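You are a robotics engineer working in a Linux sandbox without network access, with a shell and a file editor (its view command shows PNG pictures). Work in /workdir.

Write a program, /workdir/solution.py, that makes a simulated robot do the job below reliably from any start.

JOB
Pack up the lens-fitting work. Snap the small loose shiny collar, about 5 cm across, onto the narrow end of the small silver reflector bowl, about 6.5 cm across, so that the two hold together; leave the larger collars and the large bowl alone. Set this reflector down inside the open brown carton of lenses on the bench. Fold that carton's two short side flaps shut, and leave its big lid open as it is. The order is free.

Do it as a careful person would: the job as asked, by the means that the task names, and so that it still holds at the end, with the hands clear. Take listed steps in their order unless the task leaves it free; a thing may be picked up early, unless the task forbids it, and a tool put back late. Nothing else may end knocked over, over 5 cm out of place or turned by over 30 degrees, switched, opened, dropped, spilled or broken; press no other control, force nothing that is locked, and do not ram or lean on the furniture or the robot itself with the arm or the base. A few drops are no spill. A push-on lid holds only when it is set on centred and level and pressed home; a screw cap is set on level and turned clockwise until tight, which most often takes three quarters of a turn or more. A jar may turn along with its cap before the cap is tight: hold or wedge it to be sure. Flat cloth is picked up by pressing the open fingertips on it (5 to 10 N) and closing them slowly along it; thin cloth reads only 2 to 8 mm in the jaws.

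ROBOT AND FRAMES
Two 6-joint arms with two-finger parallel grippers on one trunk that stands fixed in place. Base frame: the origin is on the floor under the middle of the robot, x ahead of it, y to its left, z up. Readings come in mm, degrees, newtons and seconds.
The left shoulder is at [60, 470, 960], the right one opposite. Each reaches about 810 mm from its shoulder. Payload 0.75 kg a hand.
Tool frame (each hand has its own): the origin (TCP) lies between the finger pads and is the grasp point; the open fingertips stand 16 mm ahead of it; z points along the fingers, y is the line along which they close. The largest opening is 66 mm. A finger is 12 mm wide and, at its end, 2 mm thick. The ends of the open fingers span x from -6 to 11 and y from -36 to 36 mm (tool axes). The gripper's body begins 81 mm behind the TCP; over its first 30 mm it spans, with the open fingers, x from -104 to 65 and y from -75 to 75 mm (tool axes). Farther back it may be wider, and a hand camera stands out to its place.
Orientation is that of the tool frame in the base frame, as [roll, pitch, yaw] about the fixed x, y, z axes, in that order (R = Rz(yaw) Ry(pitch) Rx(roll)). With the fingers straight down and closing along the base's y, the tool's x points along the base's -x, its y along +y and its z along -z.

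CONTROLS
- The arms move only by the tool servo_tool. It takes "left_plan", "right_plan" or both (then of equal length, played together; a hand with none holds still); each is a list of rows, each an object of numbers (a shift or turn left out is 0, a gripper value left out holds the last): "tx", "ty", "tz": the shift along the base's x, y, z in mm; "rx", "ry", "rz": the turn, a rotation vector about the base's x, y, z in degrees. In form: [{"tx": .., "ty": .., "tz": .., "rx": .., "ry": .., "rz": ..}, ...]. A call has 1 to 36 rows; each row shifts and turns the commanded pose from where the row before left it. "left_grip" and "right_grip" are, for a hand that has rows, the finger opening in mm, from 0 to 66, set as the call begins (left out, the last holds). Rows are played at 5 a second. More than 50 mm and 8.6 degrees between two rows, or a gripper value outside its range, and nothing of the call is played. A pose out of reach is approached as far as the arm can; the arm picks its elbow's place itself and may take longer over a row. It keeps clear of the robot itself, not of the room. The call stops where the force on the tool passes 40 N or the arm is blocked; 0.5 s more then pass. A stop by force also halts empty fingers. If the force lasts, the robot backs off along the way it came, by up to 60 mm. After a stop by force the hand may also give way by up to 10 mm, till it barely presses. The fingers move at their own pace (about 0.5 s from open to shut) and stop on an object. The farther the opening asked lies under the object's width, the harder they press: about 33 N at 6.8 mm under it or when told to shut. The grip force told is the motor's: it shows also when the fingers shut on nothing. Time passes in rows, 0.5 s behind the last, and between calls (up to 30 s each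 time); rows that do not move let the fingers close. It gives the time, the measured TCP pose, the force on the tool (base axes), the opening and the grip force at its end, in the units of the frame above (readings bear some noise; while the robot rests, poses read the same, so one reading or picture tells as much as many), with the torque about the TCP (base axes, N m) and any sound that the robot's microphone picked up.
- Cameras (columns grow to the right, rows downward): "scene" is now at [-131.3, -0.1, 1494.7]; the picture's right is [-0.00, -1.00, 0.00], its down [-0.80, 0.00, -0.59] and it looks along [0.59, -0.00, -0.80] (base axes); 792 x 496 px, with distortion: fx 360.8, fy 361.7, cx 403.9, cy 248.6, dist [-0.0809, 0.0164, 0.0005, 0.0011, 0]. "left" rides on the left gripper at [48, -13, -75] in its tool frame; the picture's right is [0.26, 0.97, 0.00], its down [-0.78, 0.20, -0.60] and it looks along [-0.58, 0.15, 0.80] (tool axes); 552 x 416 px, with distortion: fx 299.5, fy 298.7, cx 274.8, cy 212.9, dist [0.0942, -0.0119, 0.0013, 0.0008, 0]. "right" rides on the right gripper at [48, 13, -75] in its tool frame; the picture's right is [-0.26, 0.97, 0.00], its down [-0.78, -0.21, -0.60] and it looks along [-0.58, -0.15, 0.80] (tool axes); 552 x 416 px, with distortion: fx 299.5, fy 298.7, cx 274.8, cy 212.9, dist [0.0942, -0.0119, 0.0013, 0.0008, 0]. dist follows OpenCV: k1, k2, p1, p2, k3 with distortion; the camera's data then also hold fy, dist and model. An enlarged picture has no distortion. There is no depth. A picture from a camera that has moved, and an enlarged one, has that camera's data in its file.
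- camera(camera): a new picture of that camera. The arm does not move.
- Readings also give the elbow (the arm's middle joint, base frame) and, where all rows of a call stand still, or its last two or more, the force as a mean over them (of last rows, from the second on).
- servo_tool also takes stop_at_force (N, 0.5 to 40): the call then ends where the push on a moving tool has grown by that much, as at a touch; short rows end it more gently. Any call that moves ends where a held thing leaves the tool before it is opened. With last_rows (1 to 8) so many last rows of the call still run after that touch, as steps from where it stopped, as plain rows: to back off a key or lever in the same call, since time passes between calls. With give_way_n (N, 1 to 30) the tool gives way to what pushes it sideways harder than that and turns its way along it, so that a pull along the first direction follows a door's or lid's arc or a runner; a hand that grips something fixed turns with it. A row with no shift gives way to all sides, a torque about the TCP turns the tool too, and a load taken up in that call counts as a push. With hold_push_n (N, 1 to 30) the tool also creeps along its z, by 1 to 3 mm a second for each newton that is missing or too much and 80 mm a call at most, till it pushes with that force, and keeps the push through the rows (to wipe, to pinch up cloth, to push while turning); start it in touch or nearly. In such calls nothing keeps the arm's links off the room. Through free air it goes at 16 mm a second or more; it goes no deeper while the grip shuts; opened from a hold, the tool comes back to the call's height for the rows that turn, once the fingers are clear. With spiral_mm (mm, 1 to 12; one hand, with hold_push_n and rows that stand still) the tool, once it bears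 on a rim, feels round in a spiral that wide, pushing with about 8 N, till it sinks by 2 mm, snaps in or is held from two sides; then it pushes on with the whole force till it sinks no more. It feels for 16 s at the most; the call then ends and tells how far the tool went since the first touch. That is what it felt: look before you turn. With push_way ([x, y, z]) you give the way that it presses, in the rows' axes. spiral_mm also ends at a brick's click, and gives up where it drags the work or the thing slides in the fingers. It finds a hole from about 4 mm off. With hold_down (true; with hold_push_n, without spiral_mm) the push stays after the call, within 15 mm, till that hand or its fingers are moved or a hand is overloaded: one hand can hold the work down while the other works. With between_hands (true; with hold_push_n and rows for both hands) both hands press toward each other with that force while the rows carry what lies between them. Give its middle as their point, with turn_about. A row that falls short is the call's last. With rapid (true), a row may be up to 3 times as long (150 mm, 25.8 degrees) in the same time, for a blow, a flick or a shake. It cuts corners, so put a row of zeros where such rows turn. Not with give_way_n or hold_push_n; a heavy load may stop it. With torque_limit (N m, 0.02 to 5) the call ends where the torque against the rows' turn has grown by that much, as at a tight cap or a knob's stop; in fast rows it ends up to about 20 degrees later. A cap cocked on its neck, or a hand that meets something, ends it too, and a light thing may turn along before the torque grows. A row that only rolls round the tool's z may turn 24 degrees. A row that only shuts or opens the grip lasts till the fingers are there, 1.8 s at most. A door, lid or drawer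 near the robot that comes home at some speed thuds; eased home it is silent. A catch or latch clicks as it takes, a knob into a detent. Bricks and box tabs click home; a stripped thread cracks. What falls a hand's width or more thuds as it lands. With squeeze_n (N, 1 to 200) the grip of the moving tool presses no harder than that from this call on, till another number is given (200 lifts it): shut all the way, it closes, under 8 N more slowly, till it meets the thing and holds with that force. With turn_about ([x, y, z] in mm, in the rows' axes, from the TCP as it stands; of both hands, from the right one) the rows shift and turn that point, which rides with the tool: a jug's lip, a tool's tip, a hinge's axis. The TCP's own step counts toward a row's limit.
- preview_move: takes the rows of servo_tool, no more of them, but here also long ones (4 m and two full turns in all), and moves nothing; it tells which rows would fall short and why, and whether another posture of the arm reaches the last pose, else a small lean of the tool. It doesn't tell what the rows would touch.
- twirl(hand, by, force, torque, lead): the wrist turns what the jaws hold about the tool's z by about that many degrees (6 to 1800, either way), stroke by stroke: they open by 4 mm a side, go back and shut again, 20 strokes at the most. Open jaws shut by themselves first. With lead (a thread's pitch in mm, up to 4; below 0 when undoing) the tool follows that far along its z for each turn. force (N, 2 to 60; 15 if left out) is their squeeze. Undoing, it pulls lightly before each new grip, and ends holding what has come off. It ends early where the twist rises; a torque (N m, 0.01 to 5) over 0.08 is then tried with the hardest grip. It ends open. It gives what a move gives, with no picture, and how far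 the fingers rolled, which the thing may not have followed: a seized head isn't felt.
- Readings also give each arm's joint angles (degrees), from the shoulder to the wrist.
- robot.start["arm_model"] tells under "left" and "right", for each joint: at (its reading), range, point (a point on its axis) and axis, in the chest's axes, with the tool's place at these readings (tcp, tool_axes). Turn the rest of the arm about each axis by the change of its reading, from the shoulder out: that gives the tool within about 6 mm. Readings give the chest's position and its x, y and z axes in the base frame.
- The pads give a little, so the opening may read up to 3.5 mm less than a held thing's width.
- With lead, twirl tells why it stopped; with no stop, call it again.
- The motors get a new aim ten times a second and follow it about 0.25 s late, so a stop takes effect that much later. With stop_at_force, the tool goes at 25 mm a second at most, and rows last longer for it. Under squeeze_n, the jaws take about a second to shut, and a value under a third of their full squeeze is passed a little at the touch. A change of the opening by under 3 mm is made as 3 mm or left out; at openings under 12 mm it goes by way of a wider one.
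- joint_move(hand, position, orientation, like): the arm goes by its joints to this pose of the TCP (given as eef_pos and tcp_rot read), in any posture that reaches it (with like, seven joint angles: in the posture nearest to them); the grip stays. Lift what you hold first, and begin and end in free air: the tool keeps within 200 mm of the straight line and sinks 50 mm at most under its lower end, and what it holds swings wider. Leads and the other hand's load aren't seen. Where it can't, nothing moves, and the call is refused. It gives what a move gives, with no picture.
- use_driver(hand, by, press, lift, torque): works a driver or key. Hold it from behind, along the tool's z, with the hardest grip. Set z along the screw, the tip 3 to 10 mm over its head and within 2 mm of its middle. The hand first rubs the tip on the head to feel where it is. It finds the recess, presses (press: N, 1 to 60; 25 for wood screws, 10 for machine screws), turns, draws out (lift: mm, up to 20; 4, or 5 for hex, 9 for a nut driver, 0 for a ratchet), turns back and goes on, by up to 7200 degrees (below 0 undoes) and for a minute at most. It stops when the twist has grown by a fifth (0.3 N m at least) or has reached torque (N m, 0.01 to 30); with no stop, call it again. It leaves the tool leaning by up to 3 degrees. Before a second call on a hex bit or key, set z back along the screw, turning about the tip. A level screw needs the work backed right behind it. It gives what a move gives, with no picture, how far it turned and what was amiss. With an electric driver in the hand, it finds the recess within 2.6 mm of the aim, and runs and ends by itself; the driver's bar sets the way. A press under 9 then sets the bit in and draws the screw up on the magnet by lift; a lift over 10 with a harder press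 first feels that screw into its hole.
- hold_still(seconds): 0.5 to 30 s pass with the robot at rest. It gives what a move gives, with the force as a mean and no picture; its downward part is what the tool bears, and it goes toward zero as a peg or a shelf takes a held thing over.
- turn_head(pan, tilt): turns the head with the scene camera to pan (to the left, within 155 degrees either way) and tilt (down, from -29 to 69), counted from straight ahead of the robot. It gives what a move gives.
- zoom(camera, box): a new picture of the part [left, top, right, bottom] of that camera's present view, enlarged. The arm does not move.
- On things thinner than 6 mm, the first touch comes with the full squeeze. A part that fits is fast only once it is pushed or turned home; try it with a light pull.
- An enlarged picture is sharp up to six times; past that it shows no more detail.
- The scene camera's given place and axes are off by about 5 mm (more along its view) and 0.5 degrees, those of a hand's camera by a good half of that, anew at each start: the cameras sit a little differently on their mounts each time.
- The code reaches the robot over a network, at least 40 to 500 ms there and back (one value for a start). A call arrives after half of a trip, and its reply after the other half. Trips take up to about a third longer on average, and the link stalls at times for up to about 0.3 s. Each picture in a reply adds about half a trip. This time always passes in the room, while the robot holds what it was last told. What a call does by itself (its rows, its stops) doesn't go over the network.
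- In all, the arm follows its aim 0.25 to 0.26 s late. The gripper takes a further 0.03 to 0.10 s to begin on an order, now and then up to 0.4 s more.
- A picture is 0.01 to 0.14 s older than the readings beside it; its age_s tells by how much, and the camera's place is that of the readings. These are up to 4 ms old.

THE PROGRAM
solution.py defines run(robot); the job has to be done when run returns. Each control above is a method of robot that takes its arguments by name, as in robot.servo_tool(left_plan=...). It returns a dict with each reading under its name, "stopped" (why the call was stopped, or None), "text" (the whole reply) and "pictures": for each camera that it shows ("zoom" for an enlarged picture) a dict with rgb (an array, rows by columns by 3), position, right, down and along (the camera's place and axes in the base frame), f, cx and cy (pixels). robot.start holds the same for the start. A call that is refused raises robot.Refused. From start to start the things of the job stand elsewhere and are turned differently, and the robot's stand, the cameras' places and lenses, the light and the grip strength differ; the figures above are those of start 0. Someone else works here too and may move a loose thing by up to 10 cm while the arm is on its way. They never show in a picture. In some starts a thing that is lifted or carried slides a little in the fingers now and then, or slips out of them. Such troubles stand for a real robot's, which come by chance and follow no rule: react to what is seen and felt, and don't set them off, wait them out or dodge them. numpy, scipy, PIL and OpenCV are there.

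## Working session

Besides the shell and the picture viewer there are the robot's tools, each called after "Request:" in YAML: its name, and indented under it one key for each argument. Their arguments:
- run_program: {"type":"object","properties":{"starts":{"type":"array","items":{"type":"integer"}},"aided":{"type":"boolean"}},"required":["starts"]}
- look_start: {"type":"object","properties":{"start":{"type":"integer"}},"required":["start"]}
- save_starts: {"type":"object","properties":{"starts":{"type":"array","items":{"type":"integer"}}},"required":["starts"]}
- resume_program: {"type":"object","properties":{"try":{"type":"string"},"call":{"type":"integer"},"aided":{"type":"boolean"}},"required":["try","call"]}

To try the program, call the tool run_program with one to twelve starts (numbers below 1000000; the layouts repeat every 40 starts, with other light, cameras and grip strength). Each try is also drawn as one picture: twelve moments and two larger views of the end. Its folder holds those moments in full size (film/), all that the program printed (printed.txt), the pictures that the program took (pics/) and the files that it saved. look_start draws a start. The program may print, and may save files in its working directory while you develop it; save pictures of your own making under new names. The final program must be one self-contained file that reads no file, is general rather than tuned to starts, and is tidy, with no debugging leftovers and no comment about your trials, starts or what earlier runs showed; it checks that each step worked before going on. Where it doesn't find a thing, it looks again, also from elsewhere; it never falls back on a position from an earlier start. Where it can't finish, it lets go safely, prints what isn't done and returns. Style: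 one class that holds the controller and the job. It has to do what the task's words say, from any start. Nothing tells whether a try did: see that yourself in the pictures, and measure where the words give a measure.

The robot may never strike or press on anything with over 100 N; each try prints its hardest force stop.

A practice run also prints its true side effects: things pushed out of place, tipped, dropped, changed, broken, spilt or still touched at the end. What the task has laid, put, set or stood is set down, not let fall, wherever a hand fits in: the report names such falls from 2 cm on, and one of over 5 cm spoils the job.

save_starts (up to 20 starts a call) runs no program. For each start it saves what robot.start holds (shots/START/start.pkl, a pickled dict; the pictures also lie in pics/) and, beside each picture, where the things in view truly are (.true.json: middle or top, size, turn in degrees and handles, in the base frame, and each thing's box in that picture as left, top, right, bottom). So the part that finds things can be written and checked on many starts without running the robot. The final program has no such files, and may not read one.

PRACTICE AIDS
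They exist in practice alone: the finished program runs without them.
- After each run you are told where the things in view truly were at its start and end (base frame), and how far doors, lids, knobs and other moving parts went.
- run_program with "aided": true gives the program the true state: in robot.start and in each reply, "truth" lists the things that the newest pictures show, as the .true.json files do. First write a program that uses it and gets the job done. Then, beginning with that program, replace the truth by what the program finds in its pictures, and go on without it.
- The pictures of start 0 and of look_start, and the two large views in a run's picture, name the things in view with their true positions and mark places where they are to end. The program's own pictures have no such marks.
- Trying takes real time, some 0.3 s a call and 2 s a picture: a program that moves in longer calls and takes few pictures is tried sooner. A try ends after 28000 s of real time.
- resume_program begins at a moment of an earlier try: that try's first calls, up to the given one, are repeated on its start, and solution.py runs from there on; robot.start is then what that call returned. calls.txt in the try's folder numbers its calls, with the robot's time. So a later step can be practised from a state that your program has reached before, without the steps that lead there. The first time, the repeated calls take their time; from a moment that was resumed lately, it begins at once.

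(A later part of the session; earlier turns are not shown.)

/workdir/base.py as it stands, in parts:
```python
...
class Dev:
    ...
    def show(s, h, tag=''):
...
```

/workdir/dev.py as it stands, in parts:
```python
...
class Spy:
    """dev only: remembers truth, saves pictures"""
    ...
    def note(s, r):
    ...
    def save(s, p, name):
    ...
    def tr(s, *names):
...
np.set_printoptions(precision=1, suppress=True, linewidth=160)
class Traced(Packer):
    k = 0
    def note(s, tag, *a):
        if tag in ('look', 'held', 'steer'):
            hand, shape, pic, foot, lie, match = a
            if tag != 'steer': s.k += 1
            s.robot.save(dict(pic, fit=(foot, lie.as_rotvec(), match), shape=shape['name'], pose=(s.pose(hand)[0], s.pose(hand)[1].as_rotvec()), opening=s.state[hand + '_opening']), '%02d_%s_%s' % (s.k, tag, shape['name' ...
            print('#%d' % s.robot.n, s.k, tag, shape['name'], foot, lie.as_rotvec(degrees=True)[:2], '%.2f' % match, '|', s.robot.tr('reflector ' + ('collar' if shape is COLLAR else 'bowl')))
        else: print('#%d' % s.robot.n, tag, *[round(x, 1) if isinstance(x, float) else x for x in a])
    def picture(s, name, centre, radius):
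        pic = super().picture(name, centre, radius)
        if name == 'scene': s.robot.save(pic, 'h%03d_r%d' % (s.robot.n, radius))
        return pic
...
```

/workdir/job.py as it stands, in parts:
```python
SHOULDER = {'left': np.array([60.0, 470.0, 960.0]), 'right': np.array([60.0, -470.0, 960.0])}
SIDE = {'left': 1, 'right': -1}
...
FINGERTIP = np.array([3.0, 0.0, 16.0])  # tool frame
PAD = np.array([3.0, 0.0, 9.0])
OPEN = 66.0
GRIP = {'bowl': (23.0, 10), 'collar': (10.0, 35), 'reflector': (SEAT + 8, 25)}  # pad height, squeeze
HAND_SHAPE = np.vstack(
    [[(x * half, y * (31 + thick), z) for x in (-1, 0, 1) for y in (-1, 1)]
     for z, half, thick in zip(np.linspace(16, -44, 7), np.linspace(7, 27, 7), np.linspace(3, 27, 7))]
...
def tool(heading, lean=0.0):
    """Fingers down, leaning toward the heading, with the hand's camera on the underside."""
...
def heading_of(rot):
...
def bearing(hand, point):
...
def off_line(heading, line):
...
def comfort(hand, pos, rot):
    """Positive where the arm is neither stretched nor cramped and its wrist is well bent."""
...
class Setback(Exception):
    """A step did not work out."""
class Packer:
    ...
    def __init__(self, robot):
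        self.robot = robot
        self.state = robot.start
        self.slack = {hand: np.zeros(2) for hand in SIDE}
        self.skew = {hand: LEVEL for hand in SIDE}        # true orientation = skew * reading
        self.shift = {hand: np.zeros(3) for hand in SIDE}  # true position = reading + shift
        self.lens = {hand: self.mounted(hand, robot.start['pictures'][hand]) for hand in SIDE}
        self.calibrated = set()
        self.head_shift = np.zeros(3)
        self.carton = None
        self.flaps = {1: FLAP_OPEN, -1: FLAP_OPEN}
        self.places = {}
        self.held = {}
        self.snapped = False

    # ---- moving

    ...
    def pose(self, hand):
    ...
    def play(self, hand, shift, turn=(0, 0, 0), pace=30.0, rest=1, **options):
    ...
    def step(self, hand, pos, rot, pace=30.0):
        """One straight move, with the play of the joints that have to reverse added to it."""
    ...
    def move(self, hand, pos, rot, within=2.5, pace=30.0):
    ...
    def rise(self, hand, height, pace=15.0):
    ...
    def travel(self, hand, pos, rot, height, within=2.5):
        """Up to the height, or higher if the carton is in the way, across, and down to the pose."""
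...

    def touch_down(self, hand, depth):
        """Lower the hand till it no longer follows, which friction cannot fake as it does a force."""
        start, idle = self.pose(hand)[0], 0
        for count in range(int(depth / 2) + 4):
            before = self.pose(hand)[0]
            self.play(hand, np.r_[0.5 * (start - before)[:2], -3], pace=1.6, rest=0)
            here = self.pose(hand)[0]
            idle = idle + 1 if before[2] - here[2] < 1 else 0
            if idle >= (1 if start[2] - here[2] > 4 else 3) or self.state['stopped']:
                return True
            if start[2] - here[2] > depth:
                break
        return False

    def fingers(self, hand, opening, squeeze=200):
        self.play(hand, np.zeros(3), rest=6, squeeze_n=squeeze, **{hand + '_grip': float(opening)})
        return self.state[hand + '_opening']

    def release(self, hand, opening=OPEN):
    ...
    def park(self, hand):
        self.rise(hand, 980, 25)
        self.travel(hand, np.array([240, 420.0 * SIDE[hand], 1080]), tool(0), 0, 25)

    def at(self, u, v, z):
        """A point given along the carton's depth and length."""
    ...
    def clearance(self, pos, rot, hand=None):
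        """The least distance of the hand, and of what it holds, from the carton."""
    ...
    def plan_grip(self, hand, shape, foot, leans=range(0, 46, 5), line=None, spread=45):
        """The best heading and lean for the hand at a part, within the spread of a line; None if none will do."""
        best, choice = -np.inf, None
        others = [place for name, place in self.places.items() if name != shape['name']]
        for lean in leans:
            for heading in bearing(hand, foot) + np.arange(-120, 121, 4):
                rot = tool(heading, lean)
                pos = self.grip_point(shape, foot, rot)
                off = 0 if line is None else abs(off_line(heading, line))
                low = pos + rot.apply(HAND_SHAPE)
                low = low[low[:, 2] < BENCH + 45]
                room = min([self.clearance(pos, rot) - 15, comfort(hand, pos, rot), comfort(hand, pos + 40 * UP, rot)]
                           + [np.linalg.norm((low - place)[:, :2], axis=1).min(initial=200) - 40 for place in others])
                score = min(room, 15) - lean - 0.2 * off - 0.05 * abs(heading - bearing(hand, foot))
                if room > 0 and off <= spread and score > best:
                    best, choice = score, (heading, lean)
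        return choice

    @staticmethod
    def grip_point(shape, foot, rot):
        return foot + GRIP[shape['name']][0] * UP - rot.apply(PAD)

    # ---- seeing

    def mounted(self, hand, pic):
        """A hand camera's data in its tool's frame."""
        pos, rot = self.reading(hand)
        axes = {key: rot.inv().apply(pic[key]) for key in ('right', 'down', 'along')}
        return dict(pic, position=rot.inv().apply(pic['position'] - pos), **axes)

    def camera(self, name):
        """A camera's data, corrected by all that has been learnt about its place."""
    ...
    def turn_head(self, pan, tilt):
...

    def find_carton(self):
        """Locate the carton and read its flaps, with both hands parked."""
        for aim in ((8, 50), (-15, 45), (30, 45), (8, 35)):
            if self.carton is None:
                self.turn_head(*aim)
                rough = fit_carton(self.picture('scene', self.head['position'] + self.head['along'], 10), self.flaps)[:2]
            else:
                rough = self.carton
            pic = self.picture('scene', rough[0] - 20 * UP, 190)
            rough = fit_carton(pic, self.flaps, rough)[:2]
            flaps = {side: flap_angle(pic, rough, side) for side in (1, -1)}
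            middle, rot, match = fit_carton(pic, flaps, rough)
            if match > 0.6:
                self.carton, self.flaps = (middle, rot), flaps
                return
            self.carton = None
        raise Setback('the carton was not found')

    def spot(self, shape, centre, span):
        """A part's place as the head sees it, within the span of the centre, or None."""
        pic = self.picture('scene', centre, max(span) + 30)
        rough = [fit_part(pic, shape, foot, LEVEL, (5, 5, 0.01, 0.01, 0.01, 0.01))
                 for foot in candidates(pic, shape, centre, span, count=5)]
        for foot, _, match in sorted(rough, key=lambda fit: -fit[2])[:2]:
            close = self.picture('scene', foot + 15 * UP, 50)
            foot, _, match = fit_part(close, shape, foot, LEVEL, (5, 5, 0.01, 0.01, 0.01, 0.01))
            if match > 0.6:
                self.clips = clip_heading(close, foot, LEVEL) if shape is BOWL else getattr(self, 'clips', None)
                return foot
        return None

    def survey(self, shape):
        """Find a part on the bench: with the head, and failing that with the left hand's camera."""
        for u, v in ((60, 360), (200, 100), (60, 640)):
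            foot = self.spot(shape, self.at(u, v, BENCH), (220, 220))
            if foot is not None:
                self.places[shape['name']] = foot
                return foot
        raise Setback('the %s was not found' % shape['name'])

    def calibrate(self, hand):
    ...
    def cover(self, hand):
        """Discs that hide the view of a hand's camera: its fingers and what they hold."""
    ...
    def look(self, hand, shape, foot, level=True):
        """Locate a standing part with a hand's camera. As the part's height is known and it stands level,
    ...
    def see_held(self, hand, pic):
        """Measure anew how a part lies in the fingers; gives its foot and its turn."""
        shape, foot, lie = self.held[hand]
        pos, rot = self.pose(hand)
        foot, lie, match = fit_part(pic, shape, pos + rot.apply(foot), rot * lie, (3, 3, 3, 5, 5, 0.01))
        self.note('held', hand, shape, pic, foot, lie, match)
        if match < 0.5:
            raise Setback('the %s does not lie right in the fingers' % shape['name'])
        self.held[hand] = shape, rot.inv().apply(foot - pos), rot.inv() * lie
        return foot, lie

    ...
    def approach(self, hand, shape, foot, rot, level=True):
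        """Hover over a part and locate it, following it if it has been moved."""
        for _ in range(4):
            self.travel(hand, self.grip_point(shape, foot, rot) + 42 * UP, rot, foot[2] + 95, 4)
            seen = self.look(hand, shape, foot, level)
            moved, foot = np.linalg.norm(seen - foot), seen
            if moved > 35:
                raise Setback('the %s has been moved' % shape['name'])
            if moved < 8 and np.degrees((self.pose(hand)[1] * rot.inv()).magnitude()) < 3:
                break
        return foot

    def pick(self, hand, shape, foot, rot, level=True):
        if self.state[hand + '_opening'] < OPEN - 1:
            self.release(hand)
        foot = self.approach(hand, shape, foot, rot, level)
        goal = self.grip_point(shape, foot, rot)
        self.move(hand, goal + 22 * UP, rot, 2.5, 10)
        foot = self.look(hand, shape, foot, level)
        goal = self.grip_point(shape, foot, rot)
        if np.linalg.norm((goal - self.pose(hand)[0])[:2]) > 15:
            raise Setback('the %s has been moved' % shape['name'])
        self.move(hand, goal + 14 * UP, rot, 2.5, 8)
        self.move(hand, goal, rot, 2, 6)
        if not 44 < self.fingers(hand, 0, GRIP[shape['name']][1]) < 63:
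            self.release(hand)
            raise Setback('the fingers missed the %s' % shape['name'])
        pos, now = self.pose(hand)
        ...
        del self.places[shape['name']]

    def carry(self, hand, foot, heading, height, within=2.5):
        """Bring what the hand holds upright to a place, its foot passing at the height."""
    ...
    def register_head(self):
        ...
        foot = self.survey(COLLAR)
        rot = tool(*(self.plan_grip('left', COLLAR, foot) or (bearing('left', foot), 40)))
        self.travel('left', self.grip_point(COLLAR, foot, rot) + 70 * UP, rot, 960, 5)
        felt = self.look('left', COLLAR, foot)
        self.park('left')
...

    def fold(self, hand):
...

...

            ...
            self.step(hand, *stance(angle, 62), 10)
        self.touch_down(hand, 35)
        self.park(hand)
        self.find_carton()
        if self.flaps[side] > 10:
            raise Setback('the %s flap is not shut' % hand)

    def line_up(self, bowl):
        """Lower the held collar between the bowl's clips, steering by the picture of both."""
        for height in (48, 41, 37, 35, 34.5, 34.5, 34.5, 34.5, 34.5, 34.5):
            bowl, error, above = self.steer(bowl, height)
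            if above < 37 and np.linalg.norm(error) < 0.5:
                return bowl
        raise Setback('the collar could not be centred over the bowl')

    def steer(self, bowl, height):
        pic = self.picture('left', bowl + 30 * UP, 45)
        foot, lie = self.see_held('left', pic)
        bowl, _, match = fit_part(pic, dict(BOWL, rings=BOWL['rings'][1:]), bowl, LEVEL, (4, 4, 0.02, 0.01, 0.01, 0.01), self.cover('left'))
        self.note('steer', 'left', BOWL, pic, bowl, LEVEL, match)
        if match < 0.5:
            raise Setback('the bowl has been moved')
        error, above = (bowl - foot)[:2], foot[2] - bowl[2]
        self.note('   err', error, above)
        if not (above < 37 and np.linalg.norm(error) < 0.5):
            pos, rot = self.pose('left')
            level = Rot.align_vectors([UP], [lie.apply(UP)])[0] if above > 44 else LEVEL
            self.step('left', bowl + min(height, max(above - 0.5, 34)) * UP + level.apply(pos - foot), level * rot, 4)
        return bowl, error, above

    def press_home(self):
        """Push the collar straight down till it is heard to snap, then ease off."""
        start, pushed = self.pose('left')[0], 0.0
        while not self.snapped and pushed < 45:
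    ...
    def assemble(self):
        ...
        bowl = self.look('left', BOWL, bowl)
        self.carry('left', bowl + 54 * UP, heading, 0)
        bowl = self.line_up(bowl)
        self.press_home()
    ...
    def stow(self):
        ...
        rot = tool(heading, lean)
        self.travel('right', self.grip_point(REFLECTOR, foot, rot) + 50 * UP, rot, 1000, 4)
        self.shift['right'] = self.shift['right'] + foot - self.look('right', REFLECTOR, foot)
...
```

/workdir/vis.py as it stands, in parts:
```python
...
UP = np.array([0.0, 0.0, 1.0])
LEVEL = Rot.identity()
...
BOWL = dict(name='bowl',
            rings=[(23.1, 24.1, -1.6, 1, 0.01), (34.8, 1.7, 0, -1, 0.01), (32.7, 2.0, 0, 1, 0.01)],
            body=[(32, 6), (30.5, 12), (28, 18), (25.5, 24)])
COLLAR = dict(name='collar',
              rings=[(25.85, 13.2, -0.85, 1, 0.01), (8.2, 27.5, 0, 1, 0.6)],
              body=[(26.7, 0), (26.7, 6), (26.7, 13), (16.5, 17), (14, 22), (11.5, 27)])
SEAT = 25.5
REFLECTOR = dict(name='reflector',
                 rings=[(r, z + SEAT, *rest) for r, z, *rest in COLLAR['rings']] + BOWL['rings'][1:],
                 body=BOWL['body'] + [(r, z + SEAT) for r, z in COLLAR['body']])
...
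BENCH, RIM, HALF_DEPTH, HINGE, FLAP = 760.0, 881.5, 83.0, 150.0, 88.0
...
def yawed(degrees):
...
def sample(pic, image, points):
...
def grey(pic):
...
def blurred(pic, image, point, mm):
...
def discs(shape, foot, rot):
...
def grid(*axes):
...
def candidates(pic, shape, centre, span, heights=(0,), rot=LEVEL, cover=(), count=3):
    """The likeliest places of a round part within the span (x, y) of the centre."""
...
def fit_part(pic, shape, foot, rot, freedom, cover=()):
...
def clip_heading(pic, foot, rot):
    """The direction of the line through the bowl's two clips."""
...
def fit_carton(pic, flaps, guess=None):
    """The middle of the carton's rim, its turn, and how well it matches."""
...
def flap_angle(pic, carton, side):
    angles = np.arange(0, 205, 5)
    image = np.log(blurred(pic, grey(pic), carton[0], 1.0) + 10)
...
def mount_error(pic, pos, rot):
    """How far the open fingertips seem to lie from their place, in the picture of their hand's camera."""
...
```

View /workdir/v/a.png

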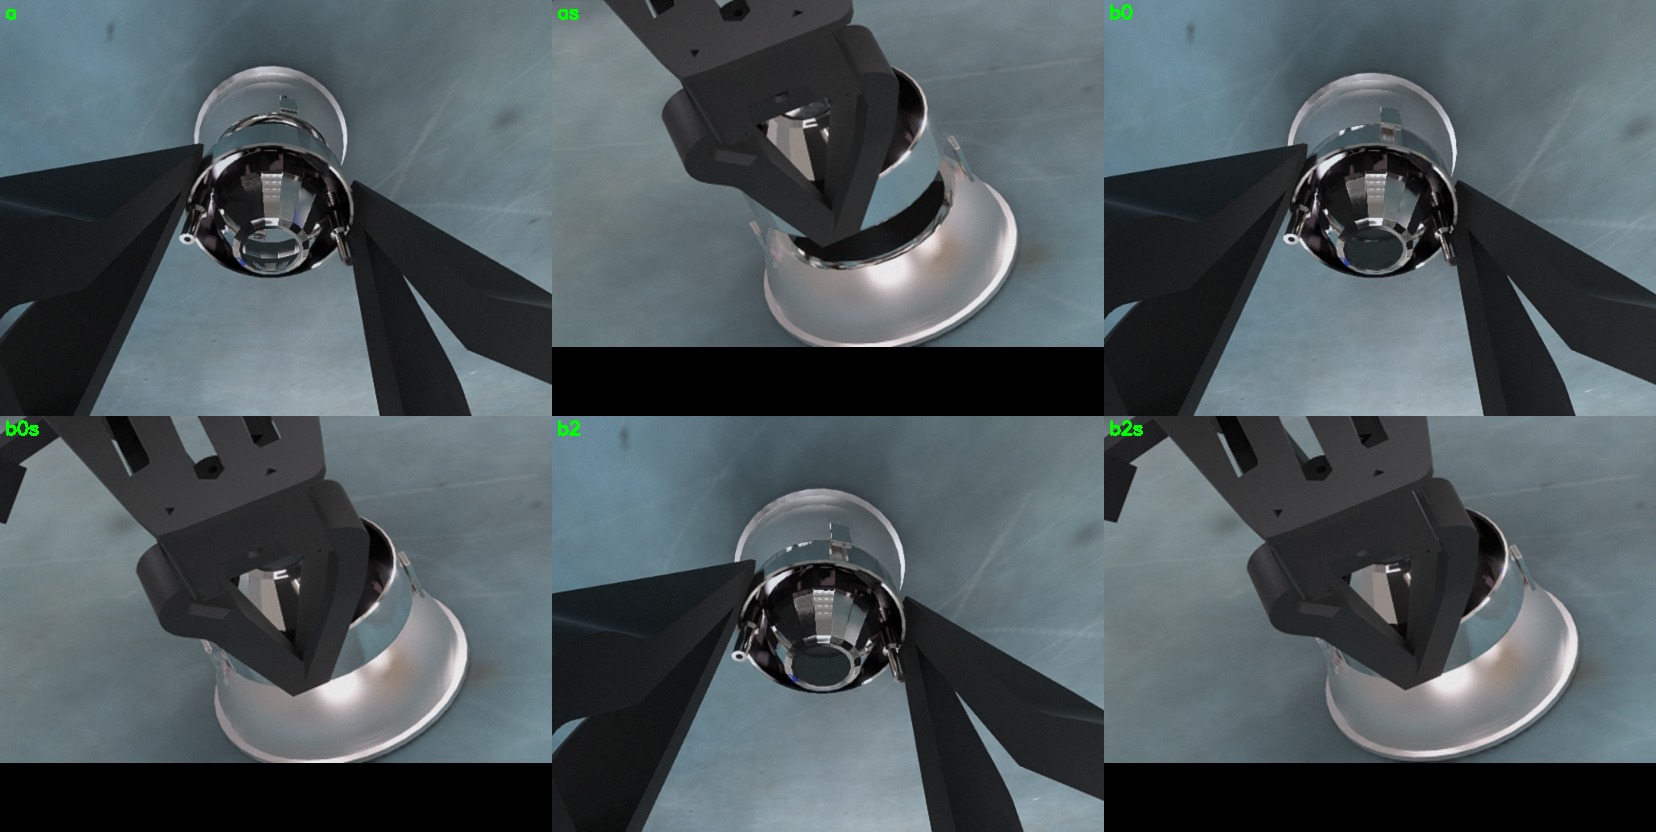

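```bash
cd /workdir
python3 - <<'EOF'
s=open('job.py').read()
old=s[s.index('    def touch_down('):s.index('    def fingers(')]
new='''    def touch_down(self, hand, depth, lag=6):
        """Lower the hand till it falls behind by the lag (mm), which friction cannot fake as it does a force."""
        start = here = self.pose(hand)[0]
        behind = 0.0
        while start[2] - here[2] < depth:
            before = here
            self.play(hand, np.r_[0.5 * (start - before)[:2], -3], pace=1.6, rest=0)
            here = self.pose(hand)[0]
            sunk = before[2] - here[2]
            behind = 0.0 if sunk > 2 else behind + 3 - sunk
            self.note('td', sunk)
            if behind >= lag + (12 if start[2] - here[2] < 2 else 0) or self.state['stopped']:
                return True
        return False

'''
s=s.replace(old,new)
s=s.replace('''            self.travel(hand, self.grip_point(shape, foot, rot) + 42 * UP, rot, foot[2] + 95, 4)''','''            self.travel(hand, self.hover_point(shape, foot, rot, 45), rot, foot[2] + 95, 4)''')
s=s.replace('''        goal = self.grip_point(shape, foot, rot)
        self.move(hand, goal + 22 * UP, rot, 2.5, 10)
''','''        self.move(hand, self.hover_point(shape, foot, rot, 26), rot, 2.5, 10)
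''')
s=s.replace("self.move(hand, goal + 14 * UP, rot, 2.5, 8)","self.move(hand, self.hover_point(shape, foot, rot, 15), rot, 2.5, 8)")
s=s.replace('''    # ---- seeing
''','''    def hover_point(self, shape, foot, rot, back):
        return self.grip_point(shape, foot, rot) - rot.apply([0, 0, back])

    # ---- seeing
''')
s=s.replace("self.travel('left', self.grip_point(COLLAR, foot, rot) + 70 * UP, rot, 960, 5)\n        felt = self.look('left', COLLAR, foot)","self.travel('left', self.hover_point(COLLAR, foot, rot, 55), rot, 960, 5)\n        felt = self.look('left', COLLAR, foot, False)")
s=s.replace("self.travel('right', self.grip_point(REFLECTOR, foot, rot) + 50 * UP, rot, 1000, 4)","self.travel('right', self.hover_point(REFLECTOR, foot, rot, 50), rot, 1000, 4)")
s=s.replace("self.touch_down(hand, 35)","self.touch_down(hand, 35, 12)").replace("if self.flaps[side] > 10:","if self.flaps[side] > 5:")
s=s.replace("        if match < 0.5:\n            raise Setback('the %s does not lie","        if match < 0.2:\n            raise Setback('the %s does not lie")
old=s[s.index('    def line_up('):s.index('    def press_home(')]
new='''    def line_up(self, bowl):
        """Lower the held collar beside the bowl's clips and slide it in between them, steering by the picture."""
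        across = yawed(self.clips).apply([0, 1, 0])
        for aside, height, within in ((16, 40, 2), (16, 29.5, 1.5), (7, 29.5, 2.5), (0, 29, 0.7)):
            for _ in range(8):
                bowl, foot = self.see_pair(bowl)
                error = bowl + aside * across + height * UP - foot
                self.note('   err', aside, height, yawed(-self.clips).apply(error))
                if max(np.linalg.norm(error[:2]), abs(error[2]) / 2) < within:
                    break
                pos, rot = self.pose('left')
                self.step('left', pos + error, rot, 4)
            else:
                raise Setback('the collar could not be centred over the bowl')
        return bowl

    def see_pair(self, bowl):
        pic = self.picture('left', bowl + 30 * UP, 48)
        foot = self.see_held('left', pic)[0]
        bowl, _, match = fit_part(pic, dict(BOWL, rings=BOWL['rings'][1:]), bowl, LEVEL, (4, 4, 0.02, 0.01, 0.01, 0.01), self.cover('left'))
        self.note('steer', 'left', BOWL, pic, bowl, LEVEL, match)
        if match < 0.3:
            raise Setback('the bowl has been moved')
        return bowl, foot

'''
s=s.replace(old,new)
s=s.replace("        self.carry('left', bowl + 54 * UP, heading, 0)\n","        self.clips = self.seen_clips\n        self.see_held('left', self.picture('left', self.pose('left')[0], 45))\n        self.carry('left', bowl + yawed(self.clips).apply([0, 16, 46]), heading, 0)\n")
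open('job.py','w').write(s)
d=open('dev.py').read()
d=d.replace("        else: print('#%d'","        elif tag == 'td': print('%.1f' % a[0], end=' ')\n        else: print('#%d'")
open('dev.py','w').write(d)
EOF
cat vis.py job.py dev.py > solution.py
```

```text
(no output)
```

Request:
run_program:
  starts: [0]
  aided: true

```text
start 0: the program ran to its end; ended at 108 s after 68 calls; force stops 0; side effects: none; picture: runs/016_start0/film.png
truly, at the start (base frame, mm): reflector bowl middle [622.0, 203.0, 776.0], turned 97.0 degrees; lens carton top [462.0, -68.0, 764.0], turned -90.0 degrees; right dust flap middle [428.0, -255.0, 870.0], turned to 196.1 degrees (shut 0.0, open 190.0); left dust flap middle [495.0, 121.0, 869.0], turned to 193.4 degrees (shut 0.0, open 190.0); lens carton lid middle [330.0, -44.0, 819.0], turned to 232.2 degrees (shut 0.0, open 190.0); lens middle [405.0, -134.0, 790.0], turned -83.0 degrees; lens middle [407.0, -134.0, 787.0], turned -76.0 degrees; lens middle [407.0, -135.0, 784.0], turned -87.0 degrees; lens middle [389.0, -179.0, 779.0], turned -59.0 degrees; lens middle [405.0, -134.0, 781.0], turned -23.0 degrees; lens middle [406.0, -135.0, 778.0], turned -66.0 degrees; lens middle [415.0, -85.0, 787.0], turned -73.0 degrees; lens middle [406.0, -133.0, 775.0], turned -82.0 degrees; lens middle [415.0, -87.0, 784.0], turned -78.0 degrees; lens middle [416.0, -85.0, 781.0], turned -77.0 degrees; lens middle [415.0, -86.0, 778.0], turned -4.0 degrees
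truly, at the end (base frame, mm): reflector bowl middle [643.0, 272.0, 776.0], turned 96.0 degrees; right dust flap middle [427.0, -255.0, 870.0], turned to 196.9 degrees (shut 0.0, open 190.0); left dust flap middle [483.0, 37.0, 880.0], turned to -0.0 degrees (shut 0.0, open 190.0); reflector collar middle [460.0, 260.0, 774.0], turned -90.0 degrees; tissue paper middle [490.0, -21.0, 782.0], its own corners [[434.0, -7.0, 778.0], [464.0, -67.0, 799.0], [546.0, -37.0, 784.0], [517.0, 27.0, 774.0]], 99% lying open; tissue paper middle [495.0, -27.0, 789.0], its own corners [[491.0, 24.0, 788.0], [443.0, -24.0, 790.0], [501.0, -76.0, 794.0], [547.0, -31.0, 785.0]], 100% lying open; tissue paper middle [489.0, -26.0, 786.0], its own corners [[447.0, 13.0, 784.0], [439.0, -47.0, 800.0], [532.0, -65.0, 790.0], [540.0, 0.0, 785.0]], 96% lying open; right direction switch middle [504.0, -418.0, 1143.0], slid to -0.0 (shut 0.0, open 10.0); electric screwdriver middle [526.0, -405.0, 1085.0], turned -60.0 degrees; large reflector collar middle [712.0, 483.0, 780.0], turned -28.0 degrees; right start lever middle [538.0, -426.0, 1057.0], turned to -0.0 degrees (shut 0.0, open 4.0); right torque collar middle [525.0, -405.0, 971.0], turned to 60.0 degrees (shut 0.0, open 200.0); lens carton middle [464.0, -69.0, 820.0], turned -101.0 degrees; right driver bit middle [524.0, -405.0, 917.0], turned to -0.0 degrees (shut 0.0, open 360.0); tissue paper middle [470.0, -111.0, 793.0], its own corners [[427.0, -94.0, 793.0], [444.0, -148.0, 792.0], [513.0, -127.0, 791.0], [496.0, -73.0, 793.0]], 100% lying open; lens carton lid middle [332.0, -43.0, 818.0], turned to 232.8 degrees (shut 0.0, open 190.0)
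truly, parts that move: right dust flap turns from 0 (shut) to 190 (open) degrees: 196.1 at the start, 196.1 to 196.9 on the way, 196.9 at the end; left dust flap turns from 0 (shut) to 190 (open) degrees: 193.4 at the start, -0 to 193.4 on the way, -0 at the end; lens carton lid turns from 0 (shut) to 190 (open) degrees: 232.2 at the start, 232.2 to 232.8 on the way, 232.8 at the end; right direction switch slides from 0 (shut) to 10 (open) mm: -0 at the start, -0 to -0 on the way, -0 at the end; right torque collar turns from 0 (shut) to 200 (open) degrees: 60 at the start, 60 to 60 on the way, 60 at the end; right driver bit turns from 0 (shut) to 360 (open) degrees: -0 at the start, -0 to -0 on the way, -0 at the end; tuck flap turns from 0 (shut) to 100 (open) degrees: 38 at the start, 38 to 38 on the way, 38 at the end; right start lever turns from 0 (shut) to 4 (open) degrees: -0 at the start, -0 to -0 on the way, -0 at the end
#17 1 look collar [460.7 260.9 762.3] [ 0. -0.] 0.69 | collar [[460.0, 260.0, 774.0], -90.0, 0]
0.6 1.8 1.2 1.5 2.7 3.0 3.9 3.0   #47 heard thud
1.6 0.2 0.3 0.1 0.2 #67 2 look bowl [628.6 231.  770.3] [-2.8 -2.3] 0.04 | bowl [[643.0, 272.0, 776.0], 96.0, 0]
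#68 3 look bowl [645.9 269.5 761.5] [ 2.4 -2.6] 0.93 | bowl [[643.0, 272.0, 776.0], 96.0, 0]
SETBACK the bowl has been moved
head [-12.4   0.2   0. ] flaps {1: 0.0, -1: 195.0} skew [array([-2.4,  2.6,  0. ]), array([0., 0., 0.])] {'left': array([0. , 0. , 0.5]), 'right': array([0., 0., 0.])}
```

```bash
cd /workdir && python3 - <<'EOF'
s=open('job.py').read()
head=s[:s.index('    def find_carton(self):')]
head=head.replace('''        self.snapped = False

''','''        self.clips = 0.0
        self.bench_view = None
        self.registered = self.snapped = self.stowed = False

''',1)
old=head[head.index('    def touch_down('):head.index('    def fingers(')]
head=head.replace(old,'''    def touch_down(self, hand, depth, patience=2):
        """Lower the hand till it no longer follows, which friction cannot fake as it does a force."""
        start = here = self.pose(hand)[0]
        idle = 0
        while start[2] - here[2] < depth:
            before = here
            self.play(hand, np.r_[0.5 * (start - before)[:2], -3], pace=1.6, rest=0)
            here = self.pose(hand)[0]
            self.note('td', before[2] - here[2])
            idle = idle + 1 if before[2] - here[2] < 0.8 else 0
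            if idle >= patience + (4 if start[2] - here[2] < 3 else 0) or self.state['stopped']:
                return True
        return False

''')
head=head.replace('''        self.rise(hand, 980, 25)
        self.travel(hand, np.array([240, 420.0 * SIDE[hand], 1080]), tool(0), 0, 25)
''','''        place = np.array([240, 420.0 * SIDE[hand], 1080])
        if np.linalg.norm(self.pose(hand)[0] - place) > 50:
            self.rise(hand, 980, 25)
            self.travel(hand, place, tool(0), 0, 25)
''')
head=head.replace("room = min([self.clearance(pos, rot) - 15, comfort(hand, pos, rot), comfort(hand, pos + 40 * UP, rot)]",
 "poses = (pos, self.hover_point(shape, foot, rot, 45))\n                room = min([min(self.clearance(at, rot) - 15, comfort(hand, at, rot)) for at in poses]")
head=head.replace("OPEN = 66.0\n","OPEN = 66.0\nFLAP_SHUT = 6.0\nSPOILED_STEPS = 10\n")
tail='''    def find_carton(self):
        """Locate the carton and read its flaps, with both hands parked."""
        for aim in (None, (8, 50), (-15, 45), (30, 45), (8, 35)):
            if aim is not None:
                self.turn_head(*aim)
                rough = fit_carton(self.picture('scene', self.head['position'] + self.head['along'], 10), self.flaps)[:2]
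            elif self.carton is not None:
                rough = self.carton
            else:
                continue
            pic = self.picture('scene', rough[0] - 20 * UP, 190)
            rough = fit_carton(pic, self.flaps, rough)[:2]
            flaps = {side: flap_angle(pic, rough, side) for side in (1, -1)}
            middle, rot, match = fit_carton(pic, flaps, rough)
            self.note('carton', middle, rot, flaps, match)
            if match > 0.6:
                self.carton, self.flaps = (middle, rot), flaps
                return
        raise Setback('the carton was not found')

    def spot(self, camera, shape, centre, span):
        """A standing part's place within the span (x, y) of the centre, or None."""
        freedom = (5, 5, 0.01, 0.01, 0.01, 0.01) if camera == 'scene' else (10, 10, 10, 4, 4, 0.01)
        pic = self.picture(camera, centre, max(span) + 30)
        rough = [fit_part(pic, shape, foot, LEVEL, freedom) for foot in candidates(pic, shape, centre, span, count=5)]
        for foot, _, match in sorted(rough, key=lambda fit: -fit[2])[:2]:
            close = self.picture(camera, foot + 15 * UP, 50)
            foot, lie, match = fit_part(close, shape, foot, LEVEL, freedom)
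            self.note('spot', camera, shape, close, foot, lie, match)
            if match > 0.6:
                if shape is BOWL:
                    self.clips = clip_heading(close, foot, lie)
                self.places[shape['name']] = np.r_[foot[:2], centre[2]]
                return self.places[shape['name']]
        return None

    def survey(self, shape):
        """Find a part on the bench: with the head, and failing that with the left hand's camera."""
        self.bench_view = self.picture('scene', self.at(60, 380, BENCH), 220)
        for u, v in ((60, 360), (200, 100), (60, 640)):
            foot = self.spot('scene', shape, self.at(u, v, BENCH), (220, 220))
            if foot is not None:
                return foot
        for u, v in ((130, 250), (0, 280), (130, 450)):
            middle = self.at(u, v, BENCH)
            rot = tool(bearing('left', middle), 25)
            self.travel('left', middle - rot.apply([-60, 0, 200]), rot, 0, 20)
            foot = self.spot('left', shape, middle, (120, 120))
            if foot is not None:
                return foot
        raise Setback('the %s was not found' % shape['name'])

    def calibrate(self, hand):
        """Correct the place of a hand's camera by its view of the open fingertips."""
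        if hand not in self.calibrated and self.state[hand + '_opening'] > OPEN - 0.5:
            pos, rot = self.pose(hand)
            error, match = mount_error(self.picture(hand, pos + rot.apply(FINGERTIP), 40), pos, rot)
            self.note('mount', rot.inv().apply(error), match)
            if match > 0.8:
                self.lens[hand]['position'] = self.lens[hand]['position'] - rot.inv().apply(error)
                self.calibrated.add(hand)

    def cover(self, hand):
        """Discs that hide the view of a hand's camera: its fingers and what they hold."""
        pos, rot = self.pose(hand)
        half = self.state[hand + '_opening'] / 2
        cover = [(pos + rot.apply([2, side * (half + radius / 2), z]), radius)
                 for side in (1, -1) for z, radius in ((14, 6), (7, 8), (0, 10), (-10, 14), (-20, 17))]
        if hand in self.held:
            shape, foot, lie = self.held[hand]
            cover += [(centre, radius + 1.5) for centre, radius in discs(shape, pos + rot.apply(foot), rot * lie)]
        return cover

    def look(self, hand, shape, foot):
        """Locate a standing part with a hand's camera. As the part's height is known and it stands level,
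        this also tells how the hand truly lies."""
        self.calibrate(hand)
        pic, cover = self.picture(hand, foot + 15 * UP, 58), self.cover(hand)
        freedom = (10, 10, 15) + ((0.01, 0.01, 0.01) if shape is COLLAR else (6, 6, 0.01))
        guesses = candidates(pic, shape, foot, (27, 27), (-10, 0, 10), cover=cover)
        seen, lie, match = max((fit_part(pic, shape, guess, LEVEL, freedom, cover) for guess in guesses),
                               key=lambda fit: fit[2])
        self.note('look', hand, shape, pic, seen, lie, match)
        if match < 0.5:
            raise Setback('the %s is not where it was seen' % shape['name'])
        if shape is BOWL:
            self.note('clips', self.clips, clip_heading(pic, seen, lie))
        pos = self.pose(hand)[0]
        seen = pos + lie.inv().apply(seen - pos)
        self.skew[hand] = lie.inv() * self.skew[hand]
        self.shift[hand] = self.shift[hand] + (foot[2] - seen[2]) * UP
        self.places[shape['name']] = np.r_[seen[:2], foot[2]]
        return self.places[shape['name']]

    def see_held(self, hand, pic=None):
        """Measure anew how a part lies in the fingers; gives its foot and its turn."""
        shape, foot, lie = self.held[hand]
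        pos, rot = self.pose(hand)
        foot, lie = pos + rot.apply(foot), rot * lie
        pic = pic or self.picture(hand, foot + lie.apply([0, 0, 20]), 50)
        foot, lie, match = fit_part(pic, shape, foot, lie, (3, 3, 3, 5, 5, 0.01))
        self.note('held', hand, shape, pic, foot, lie, match)
        if match < 0.2:
            raise Setback('the %s does not lie right in the fingers' % shape['name'])
        self.held[hand] = shape, rot.inv().apply(foot - pos), rot.inv() * lie
        return foot, lie

    # ---- handling

    def approach(self, hand, shape, foot, rot):
        """Hover over a part and locate it."""
        for _ in range(4):
            self.travel(hand, self.hover_point(shape, foot, rot, 45), rot, foot[2] + 95, 4)
            seen = self.look(hand, shape, foot)
            moved, foot = np.linalg.norm(seen - foot), seen
            if moved < 8 and np.degrees((self.pose(hand)[1] * rot.inv()).magnitude()) < 3:
                break
        return foot

    def pick(self, hand, shape, foot, rot):
        if self.state[hand + '_opening'] < OPEN - 1:
            self.release(hand)
        foot = self.approach(hand, shape, foot, rot)
        self.move(hand, self.hover_point(shape, foot, rot, 26), rot, 2.5, 10)
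        seen = self.look(hand, shape, foot)
        if np.linalg.norm(seen - foot) > 12:
            raise Setback('the %s has been moved' % shape['name'])
        self.move(hand, self.hover_point(shape, seen, rot, 15), rot, 2.5, 8)
        self.move(hand, self.grip_point(shape, seen, rot), rot, 2, 6)
        width = self.fingers(hand, 0, GRIP[shape['name']][1])
        self.note('width', width)
        if not 44 < width < 63:
            raise Setback('the fingers missed the %s' % shape['name'])
        pos, now = self.pose(hand)
        self.held[hand] = shape, now.inv().apply(seen - pos) * [1, 0, 1], now.inv()
        self.origin = self.places.pop(shape['name']), heading_of(rot)
        self.rise(hand, pos[2] + 20, 8)
        self.see_held(hand)

    def carry(self, hand, foot, heading, height, within=2.5):
        """Bring what the hand holds upright to a place, its foot passing at the height."""
        _, offset, lie = self.held[hand]
        rot = Rot.align_vectors([UP], [lie.apply(UP)])[0]
        rot = yawed(heading - heading_of(rot)) * rot
        pos = foot - rot.apply(offset)
        self.travel(hand, pos, rot, height + pos[2] - foot[2], within)

    def set_down(self, hand, foot, heading, height, depth=25, opening=OPEN):
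        shape = self.held[hand][0]
        self.carry(hand, foot + 10 * UP, heading, height)
        if not self.touch_down(hand, depth):
            raise Setback('nothing bore the %s where it was to stand' % shape['name'])
        pos, rot = self.pose(hand)
        self.places[shape['name']] = pos + rot.apply(self.held[hand][1])
        self.note('stood', self.places[shape['name']])
        self.release(hand, opening)
        self.move(hand, pos - rot.apply([0, 0, 20]) + 20 * UP, rot, 10, 8)

    def let_go(self):
        """Put back what a hand holds and open both."""
        for hand in SIDE:
            if hand in self.held:
                self.set_down(hand, *self.origin, self.origin[0][2] + 45)
            if self.state[hand + '_opening'] < OPEN - 1:
                self.release(hand)

    def handiness(self, foot):
        """Positive where the left hand can work upright at any heading."""
        span = np.linalg.norm((foot - SHOULDER['left'])[:2])
        return min(520 - span, span - 330, self.carton[1].inv().apply(foot - self.carton[0])[1] - HINGE - 150)

    def free_spot(self, near):
        """A bare piece of bench where the left hand can work upright, close to a point."""
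        pic = self.bench_view
        edges = np.hypot(*np.gradient(np.log(blurred(pic, grey(pic), near, 1.5) + 10))) > 0.04
        area = grid(np.arange(-60, 61, 3), np.arange(-60, 61, 3), [0]).reshape(-1, 3)
        area = area[np.linalg.norm(area, axis=1) < 60]

        def cost(spot):
            clutter = np.nan_to_num(sample(pic, edges.astype(float), spot + area), nan=1).mean()
            return 1e4 * clutter + 10 * max(30 - self.handiness(spot), 0) + np.linalg.norm(spot - near)

        return min((self.at(u, v, BENCH) for u in range(-20, 141, 10) for v in range(300, 521, 10)), key=cost)

    # ---- the job

    def register_head(self):
        """Let head and left hand look at the collar, to bring the head's view into the arms' frame."""
        foot = self.survey(COLLAR)
        rot = tool(*(self.plan_grip('left', COLLAR, foot) or (bearing('left', foot), 40)))
        self.travel('left', self.hover_point(COLLAR, foot, rot, 50), rot, 960, 5)
        felt = self.look('left', COLLAR, foot)
        self.park('left')
        seen = self.spot('scene', COLLAR, felt, (30, 30))
        if seen is None:
            raise Setback('the collar has been moved')
        self.head_shift += felt - seen
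        self.registered = True

    def fold(self, hand):
        """Lift a flap from below with the shut fingers laid flat, follow its arc and press it lightly home."""
        side = SIDE[hand]
        heading = self.carton[1].as_euler('xyz', degrees=True)[2] + (-12 if side > 0 else 90)

        def stance(angle, radius):
            rot = tool(heading, np.interp(angle, [0, 180], [40, 78]))
            tip = self.at(-38, side * (HINGE - radius * np.cos(np.radians(angle))), RIM + radius * np.sin(np.radians(angle)))
            return tip - rot.apply(FINGERTIP), rot

        self.fingers(hand, 0, 5)
        start = min(self.flaps[side] + 25, 216)
        behind, rot = stance(start, 74)
        self.travel(hand, behind - yawed(heading).apply([65 * (start > 150), 0, 0]), rot, 1000 if start < 170 else 970, 5)
        self.move(hand, behind, rot, 5, 15)
        for angle in np.linspace(start, 22, int(start / 20) + 1)[1:]:
            self.step(hand, *stance(angle, 62), 10)
        self.touch_down(hand, 35, 4)
        self.park(hand)
        self.find_carton()
        if self.flaps[side] > FLAP_SHUT:
            raise Setback('the %s flap is not shut' % hand)

    def bring_near(self, shape, foot):
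        """Move a part to where the left hand can work on it upright."""
        spot = self.free_spot(foot)
        clips = self.clips if shape is BOWL else None
        grip = self.plan_grip('left', shape, foot, line=clips) or self.plan_grip('left', shape, foot)
        if grip is None:
            raise Setback('the %s is out of reach' % shape['name'])
        self.note('bring', grip, spot)
        self.pick('left', shape, foot, tool(*grip))
        offset = 0 if clips is None else off_line(grip[0], clips)
        self.set_down('left', spot, bearing('left', spot) + offset, BENCH + 45)

    def line_up(self, bowl):
        """Lower the held collar beside the bowl's clips and slide it in between them, steering by the picture."""
        across = yawed(self.clips).apply([0, 1, 0])
        for aside, height, within in ((16, 40, 2), (16, 29.5, 1.5), (7, 29.5, 2.5), (0, 29, 0.7)):
            for _ in range(8):
                bowl, foot = self.see_pair(bowl)
                error = bowl + aside * across + height * UP - foot
                self.note('   err', aside, height, yawed(-self.clips).apply(error))
                if max(np.linalg.norm(error[:2]), abs(error[2]) / 2) < within:
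                    break
                pos, rot = self.pose('left')
                self.step('left', pos + error, rot, 4)
            else:
                raise Setback('the collar could not be centred over the bowl')
        return bowl

    def see_pair(self, bowl):
        """The places of the bowl and of the collar held over it, from one picture."""
        pic = self.picture('left', bowl + 30 * UP, 48)
        foot = self.see_held('left', pic)[0]
        bowl, _, match = fit_part(pic, FLANGE, bowl, LEVEL, (4, 4, 0.02, 0.01, 0.01, 0.01), self.cover('left'))
        self.note('steer', 'left', BOWL, pic, bowl, LEVEL, match)
        if match < 0.3:
            raise Setback('the bowl has been moved')
        return bowl, foot

    def press_home(self):
        """Push the collar straight down till it is heard to snap, then ease off."""
        start, pushed = self.pose('left')[0], 0.0
        while not self.snapped and pushed < 45:
            before = self.pose('left')[0]
            self.play('left', np.r_[0.7 * (start - before)[:2], -3], pace=1.6, rest=0)
            self.note('   press', self.pose('left')[0] - start, self.state['left_contact_force'])
            if self.state['stopped']:
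                return
            pushed += 3 - (before - self.pose('left')[0])[2]
        self.play('left', max(pushed - 6, 0) * UP, pace=5)

    def assemble(self):
        bowl, collar = self.survey(BOWL), self.survey(COLLAR)
        grip = self.plan_grip('left', BOWL, bowl, [0], self.clips, 20)
        if grip is None or self.handiness(bowl) < 0:
            return self.bring_near(BOWL, bowl)
        heading = grip[0]
        reach = self.plan_grip('left', COLLAR, collar, [0], heading, 90)
        if reach is None:
            return self.bring_near(COLLAR, collar)
        self.note('assemble', heading, reach)
        bowl = self.approach('left', BOWL, bowl, tool(heading))
        self.pick('left', COLLAR, collar, tool(*reach))
        self.carry('left', bowl + yawed(heading).apply([-42, 0, 60]), heading, BENCH + 45, 4)
        bowl = self.look('left', BOWL, bowl)
        self.carry('left', bowl + yawed(self.clips).apply([0, 16, 46]), heading, 0)
        self.line_up(bowl)
        self.press_home()
        if not self.snapped:
            raise Setback('the collar did not snap on')
        self.places = {}
        self.release('left')
        self.rise('left', BENCH + 90, 8)

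    def hand_over(self):
        """Stand the reflector on the shut left flap, turned so that both hands' fingers miss its clips."""
        foot, shelf = self.survey(REFLECTOR), self.at(-15, HINGE - FLAP + 32, RIM + 1)
        left, right = self.plan_grip('left', REFLECTOR, shelf), self.plan_grip('right', REFLECTOR, shelf)
        if not (left and right):
            raise Setback('the flap is out of reach')
        offset = off_line(left[0], right[0]) / 2
        grip = self.plan_grip('left', REFLECTOR, foot, [left[1]], self.clips + offset, 15)
        self.note('plan', left, right, offset, grip)
        self.pick('left', REFLECTOR, foot, tool(*grip))
        self.set_down('left', shelf, left[0], RIM + 25)
        self.clips = left[0] - off_line(grip[0], self.clips)

    def stow(self, foot):
        """Take the reflector off the flap with the right hand and stand it on the lenses."""
        heading, lean = self.plan_grip('right', REFLECTOR, foot, line=self.clips, spread=50)
        rot = tool(heading, lean)
        self.travel('right', self.hover_point(REFLECTOR, foot, rot, 50), rot, 1000, 4)
        self.shift['right'] = self.shift['right'] + foot - self.look('right', REFLECTOR, foot)
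        self.pick('right', REFLECTOR, foot, rot)
        options = [(self.at(u, v, BENCH + 28), heading) for u in range(-20, 31, 5) for v in range(-60, -9, 10)
                   for heading in range(-40, 141, 10)]

        def merit(option):
            rot = tool(option[1], lean)
            pos = self.grip_point(REFLECTOR, option[0], rot)
            return min(self.clearance(pos, rot, 'right'), comfort('right', pos, rot))

        spot, heading = max(options, key=merit)
        self.note('stow', self.carton[1].inv().apply(spot - self.carton[0]), heading, lean, merit((spot, heading)))
        self.set_down('right', spot + 18 * UP, heading, RIM + 25, 55, 61)
        self.stowed = True

    def advance(self):
        """Look at how things stand and take the next step. True when nothing is left to do."""
        self.let_go()
        self.park('left')
        self.park('right')
        self.find_carton()
        if not self.registered:
            self.register_head()
        elif self.flaps[1] > FLAP_SHUT:
            self.fold('left')
        elif not self.snapped:
            self.assemble()
        elif not self.stowed:
            foot = self.spot('scene', REFLECTOR, self.at(0, HINGE - FLAP / 2, RIM + 1), (60, 50))
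            self.hand_over() if foot is None else self.stow(foot)
        elif self.flaps[-1] > FLAP_SHUT:
            self.fold('right')
        else:
            return True
        return False

    def note(self, *args):
        pass

    def run(self):
        setbacks = 0
        for _ in range(30):
            try:
                if self.advance():
                    return
            except Setback as setback:
                print('Setback:', setback)
                setbacks += 1
                if setbacks == SPOILED_STEPS:
                    break
'''
open('job.py','w').write(head+tail)
v=open('vis.py').read()
v=v.replace("SEAT = 25.5\n","FLANGE = dict(BOWL, rings=BOWL['rings'][1:])\nSEAT = 25.5\n").replace("+ BOWL['rings'][1:],","+ FLANGE['rings'],").replace("angles = np.arange(0, 205, 5)","angles = np.r_[0:20:2, 20:205:5]")
open('vis.py','w').write(v)
d=open('dev.py').read()
d=d[:d.index('class Traced')]+'''SPOILED_STEPS = 3
class Traced(Packer):
    k = 0
    def note(s, tag, *a):
        if tag in ('look', 'held', 'steer', 'spot'):
            hand, shape, pic, foot, lie, match = a
            if tag != 'steer': s.k += 1
            ex = {} if hand == 'scene' else dict(pose=(s.pose(hand)[0], s.pose(hand)[1].as_rotvec()), opening=s.state[hand + '_opening'], cover=s.cover(hand), held=s.held.get(hand) and (s.held[hand][1], s.held[hand][2].as_rotvec()))
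            if tag != 'spot' or match > .45:
                s.robot.save(dict(pic, fit=(foot, lie.as_rotvec(), match), shape=shape['name'], **ex), '%02d_%s_%s' % (s.k, tag, shape['name']))
                print('#%d' % s.robot.n, s.k, tag, shape['name'], foot, lie.as_rotvec(degrees=True)[:2], '%.2f' % match, '|', s.robot.tr('reflector ' + ('collar' if shape is COLLAR else 'bowl')))
        elif tag == 'td': print('%.1f' % a[0], end=' ')
        elif tag == 'carton': print('#%d' % s.robot.n, 'carton', a[0], a[1].as_rotvec(degrees=True)[2].round(1), a[2], '%.2f' % a[3], '|', s.robot.tr('left dust flap', 'right dust flap'))
        else: print('#%d' % s.robot.n, tag, *[round(float(x), 2) if isinstance(x, float) else np.array(x) if isinstance(x, tuple) else x for x in a])
    def picture(s, name, centre, radius):
        pic = super().picture(name, centre, radius)
        if name == 'scene' and radius > 60: s.robot.save(pic, 'h%03d_r%d' % (s.robot.n, radius))
        return pic
def run(robot):
    robot = Spy(robot); P = Traced(robot)
    P.run()
    print('head', P.head_shift, 'flaps', P.flaps, 'skew', [P.skew[h].as_rotvec(degrees=True) for h in SIDE], P.shift)
'''
open('dev.py','w').write(d)
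EOF
cat vis.py job.py dev.py > solution.py && python3 -c "import solution"
```

```text
(no output)
```

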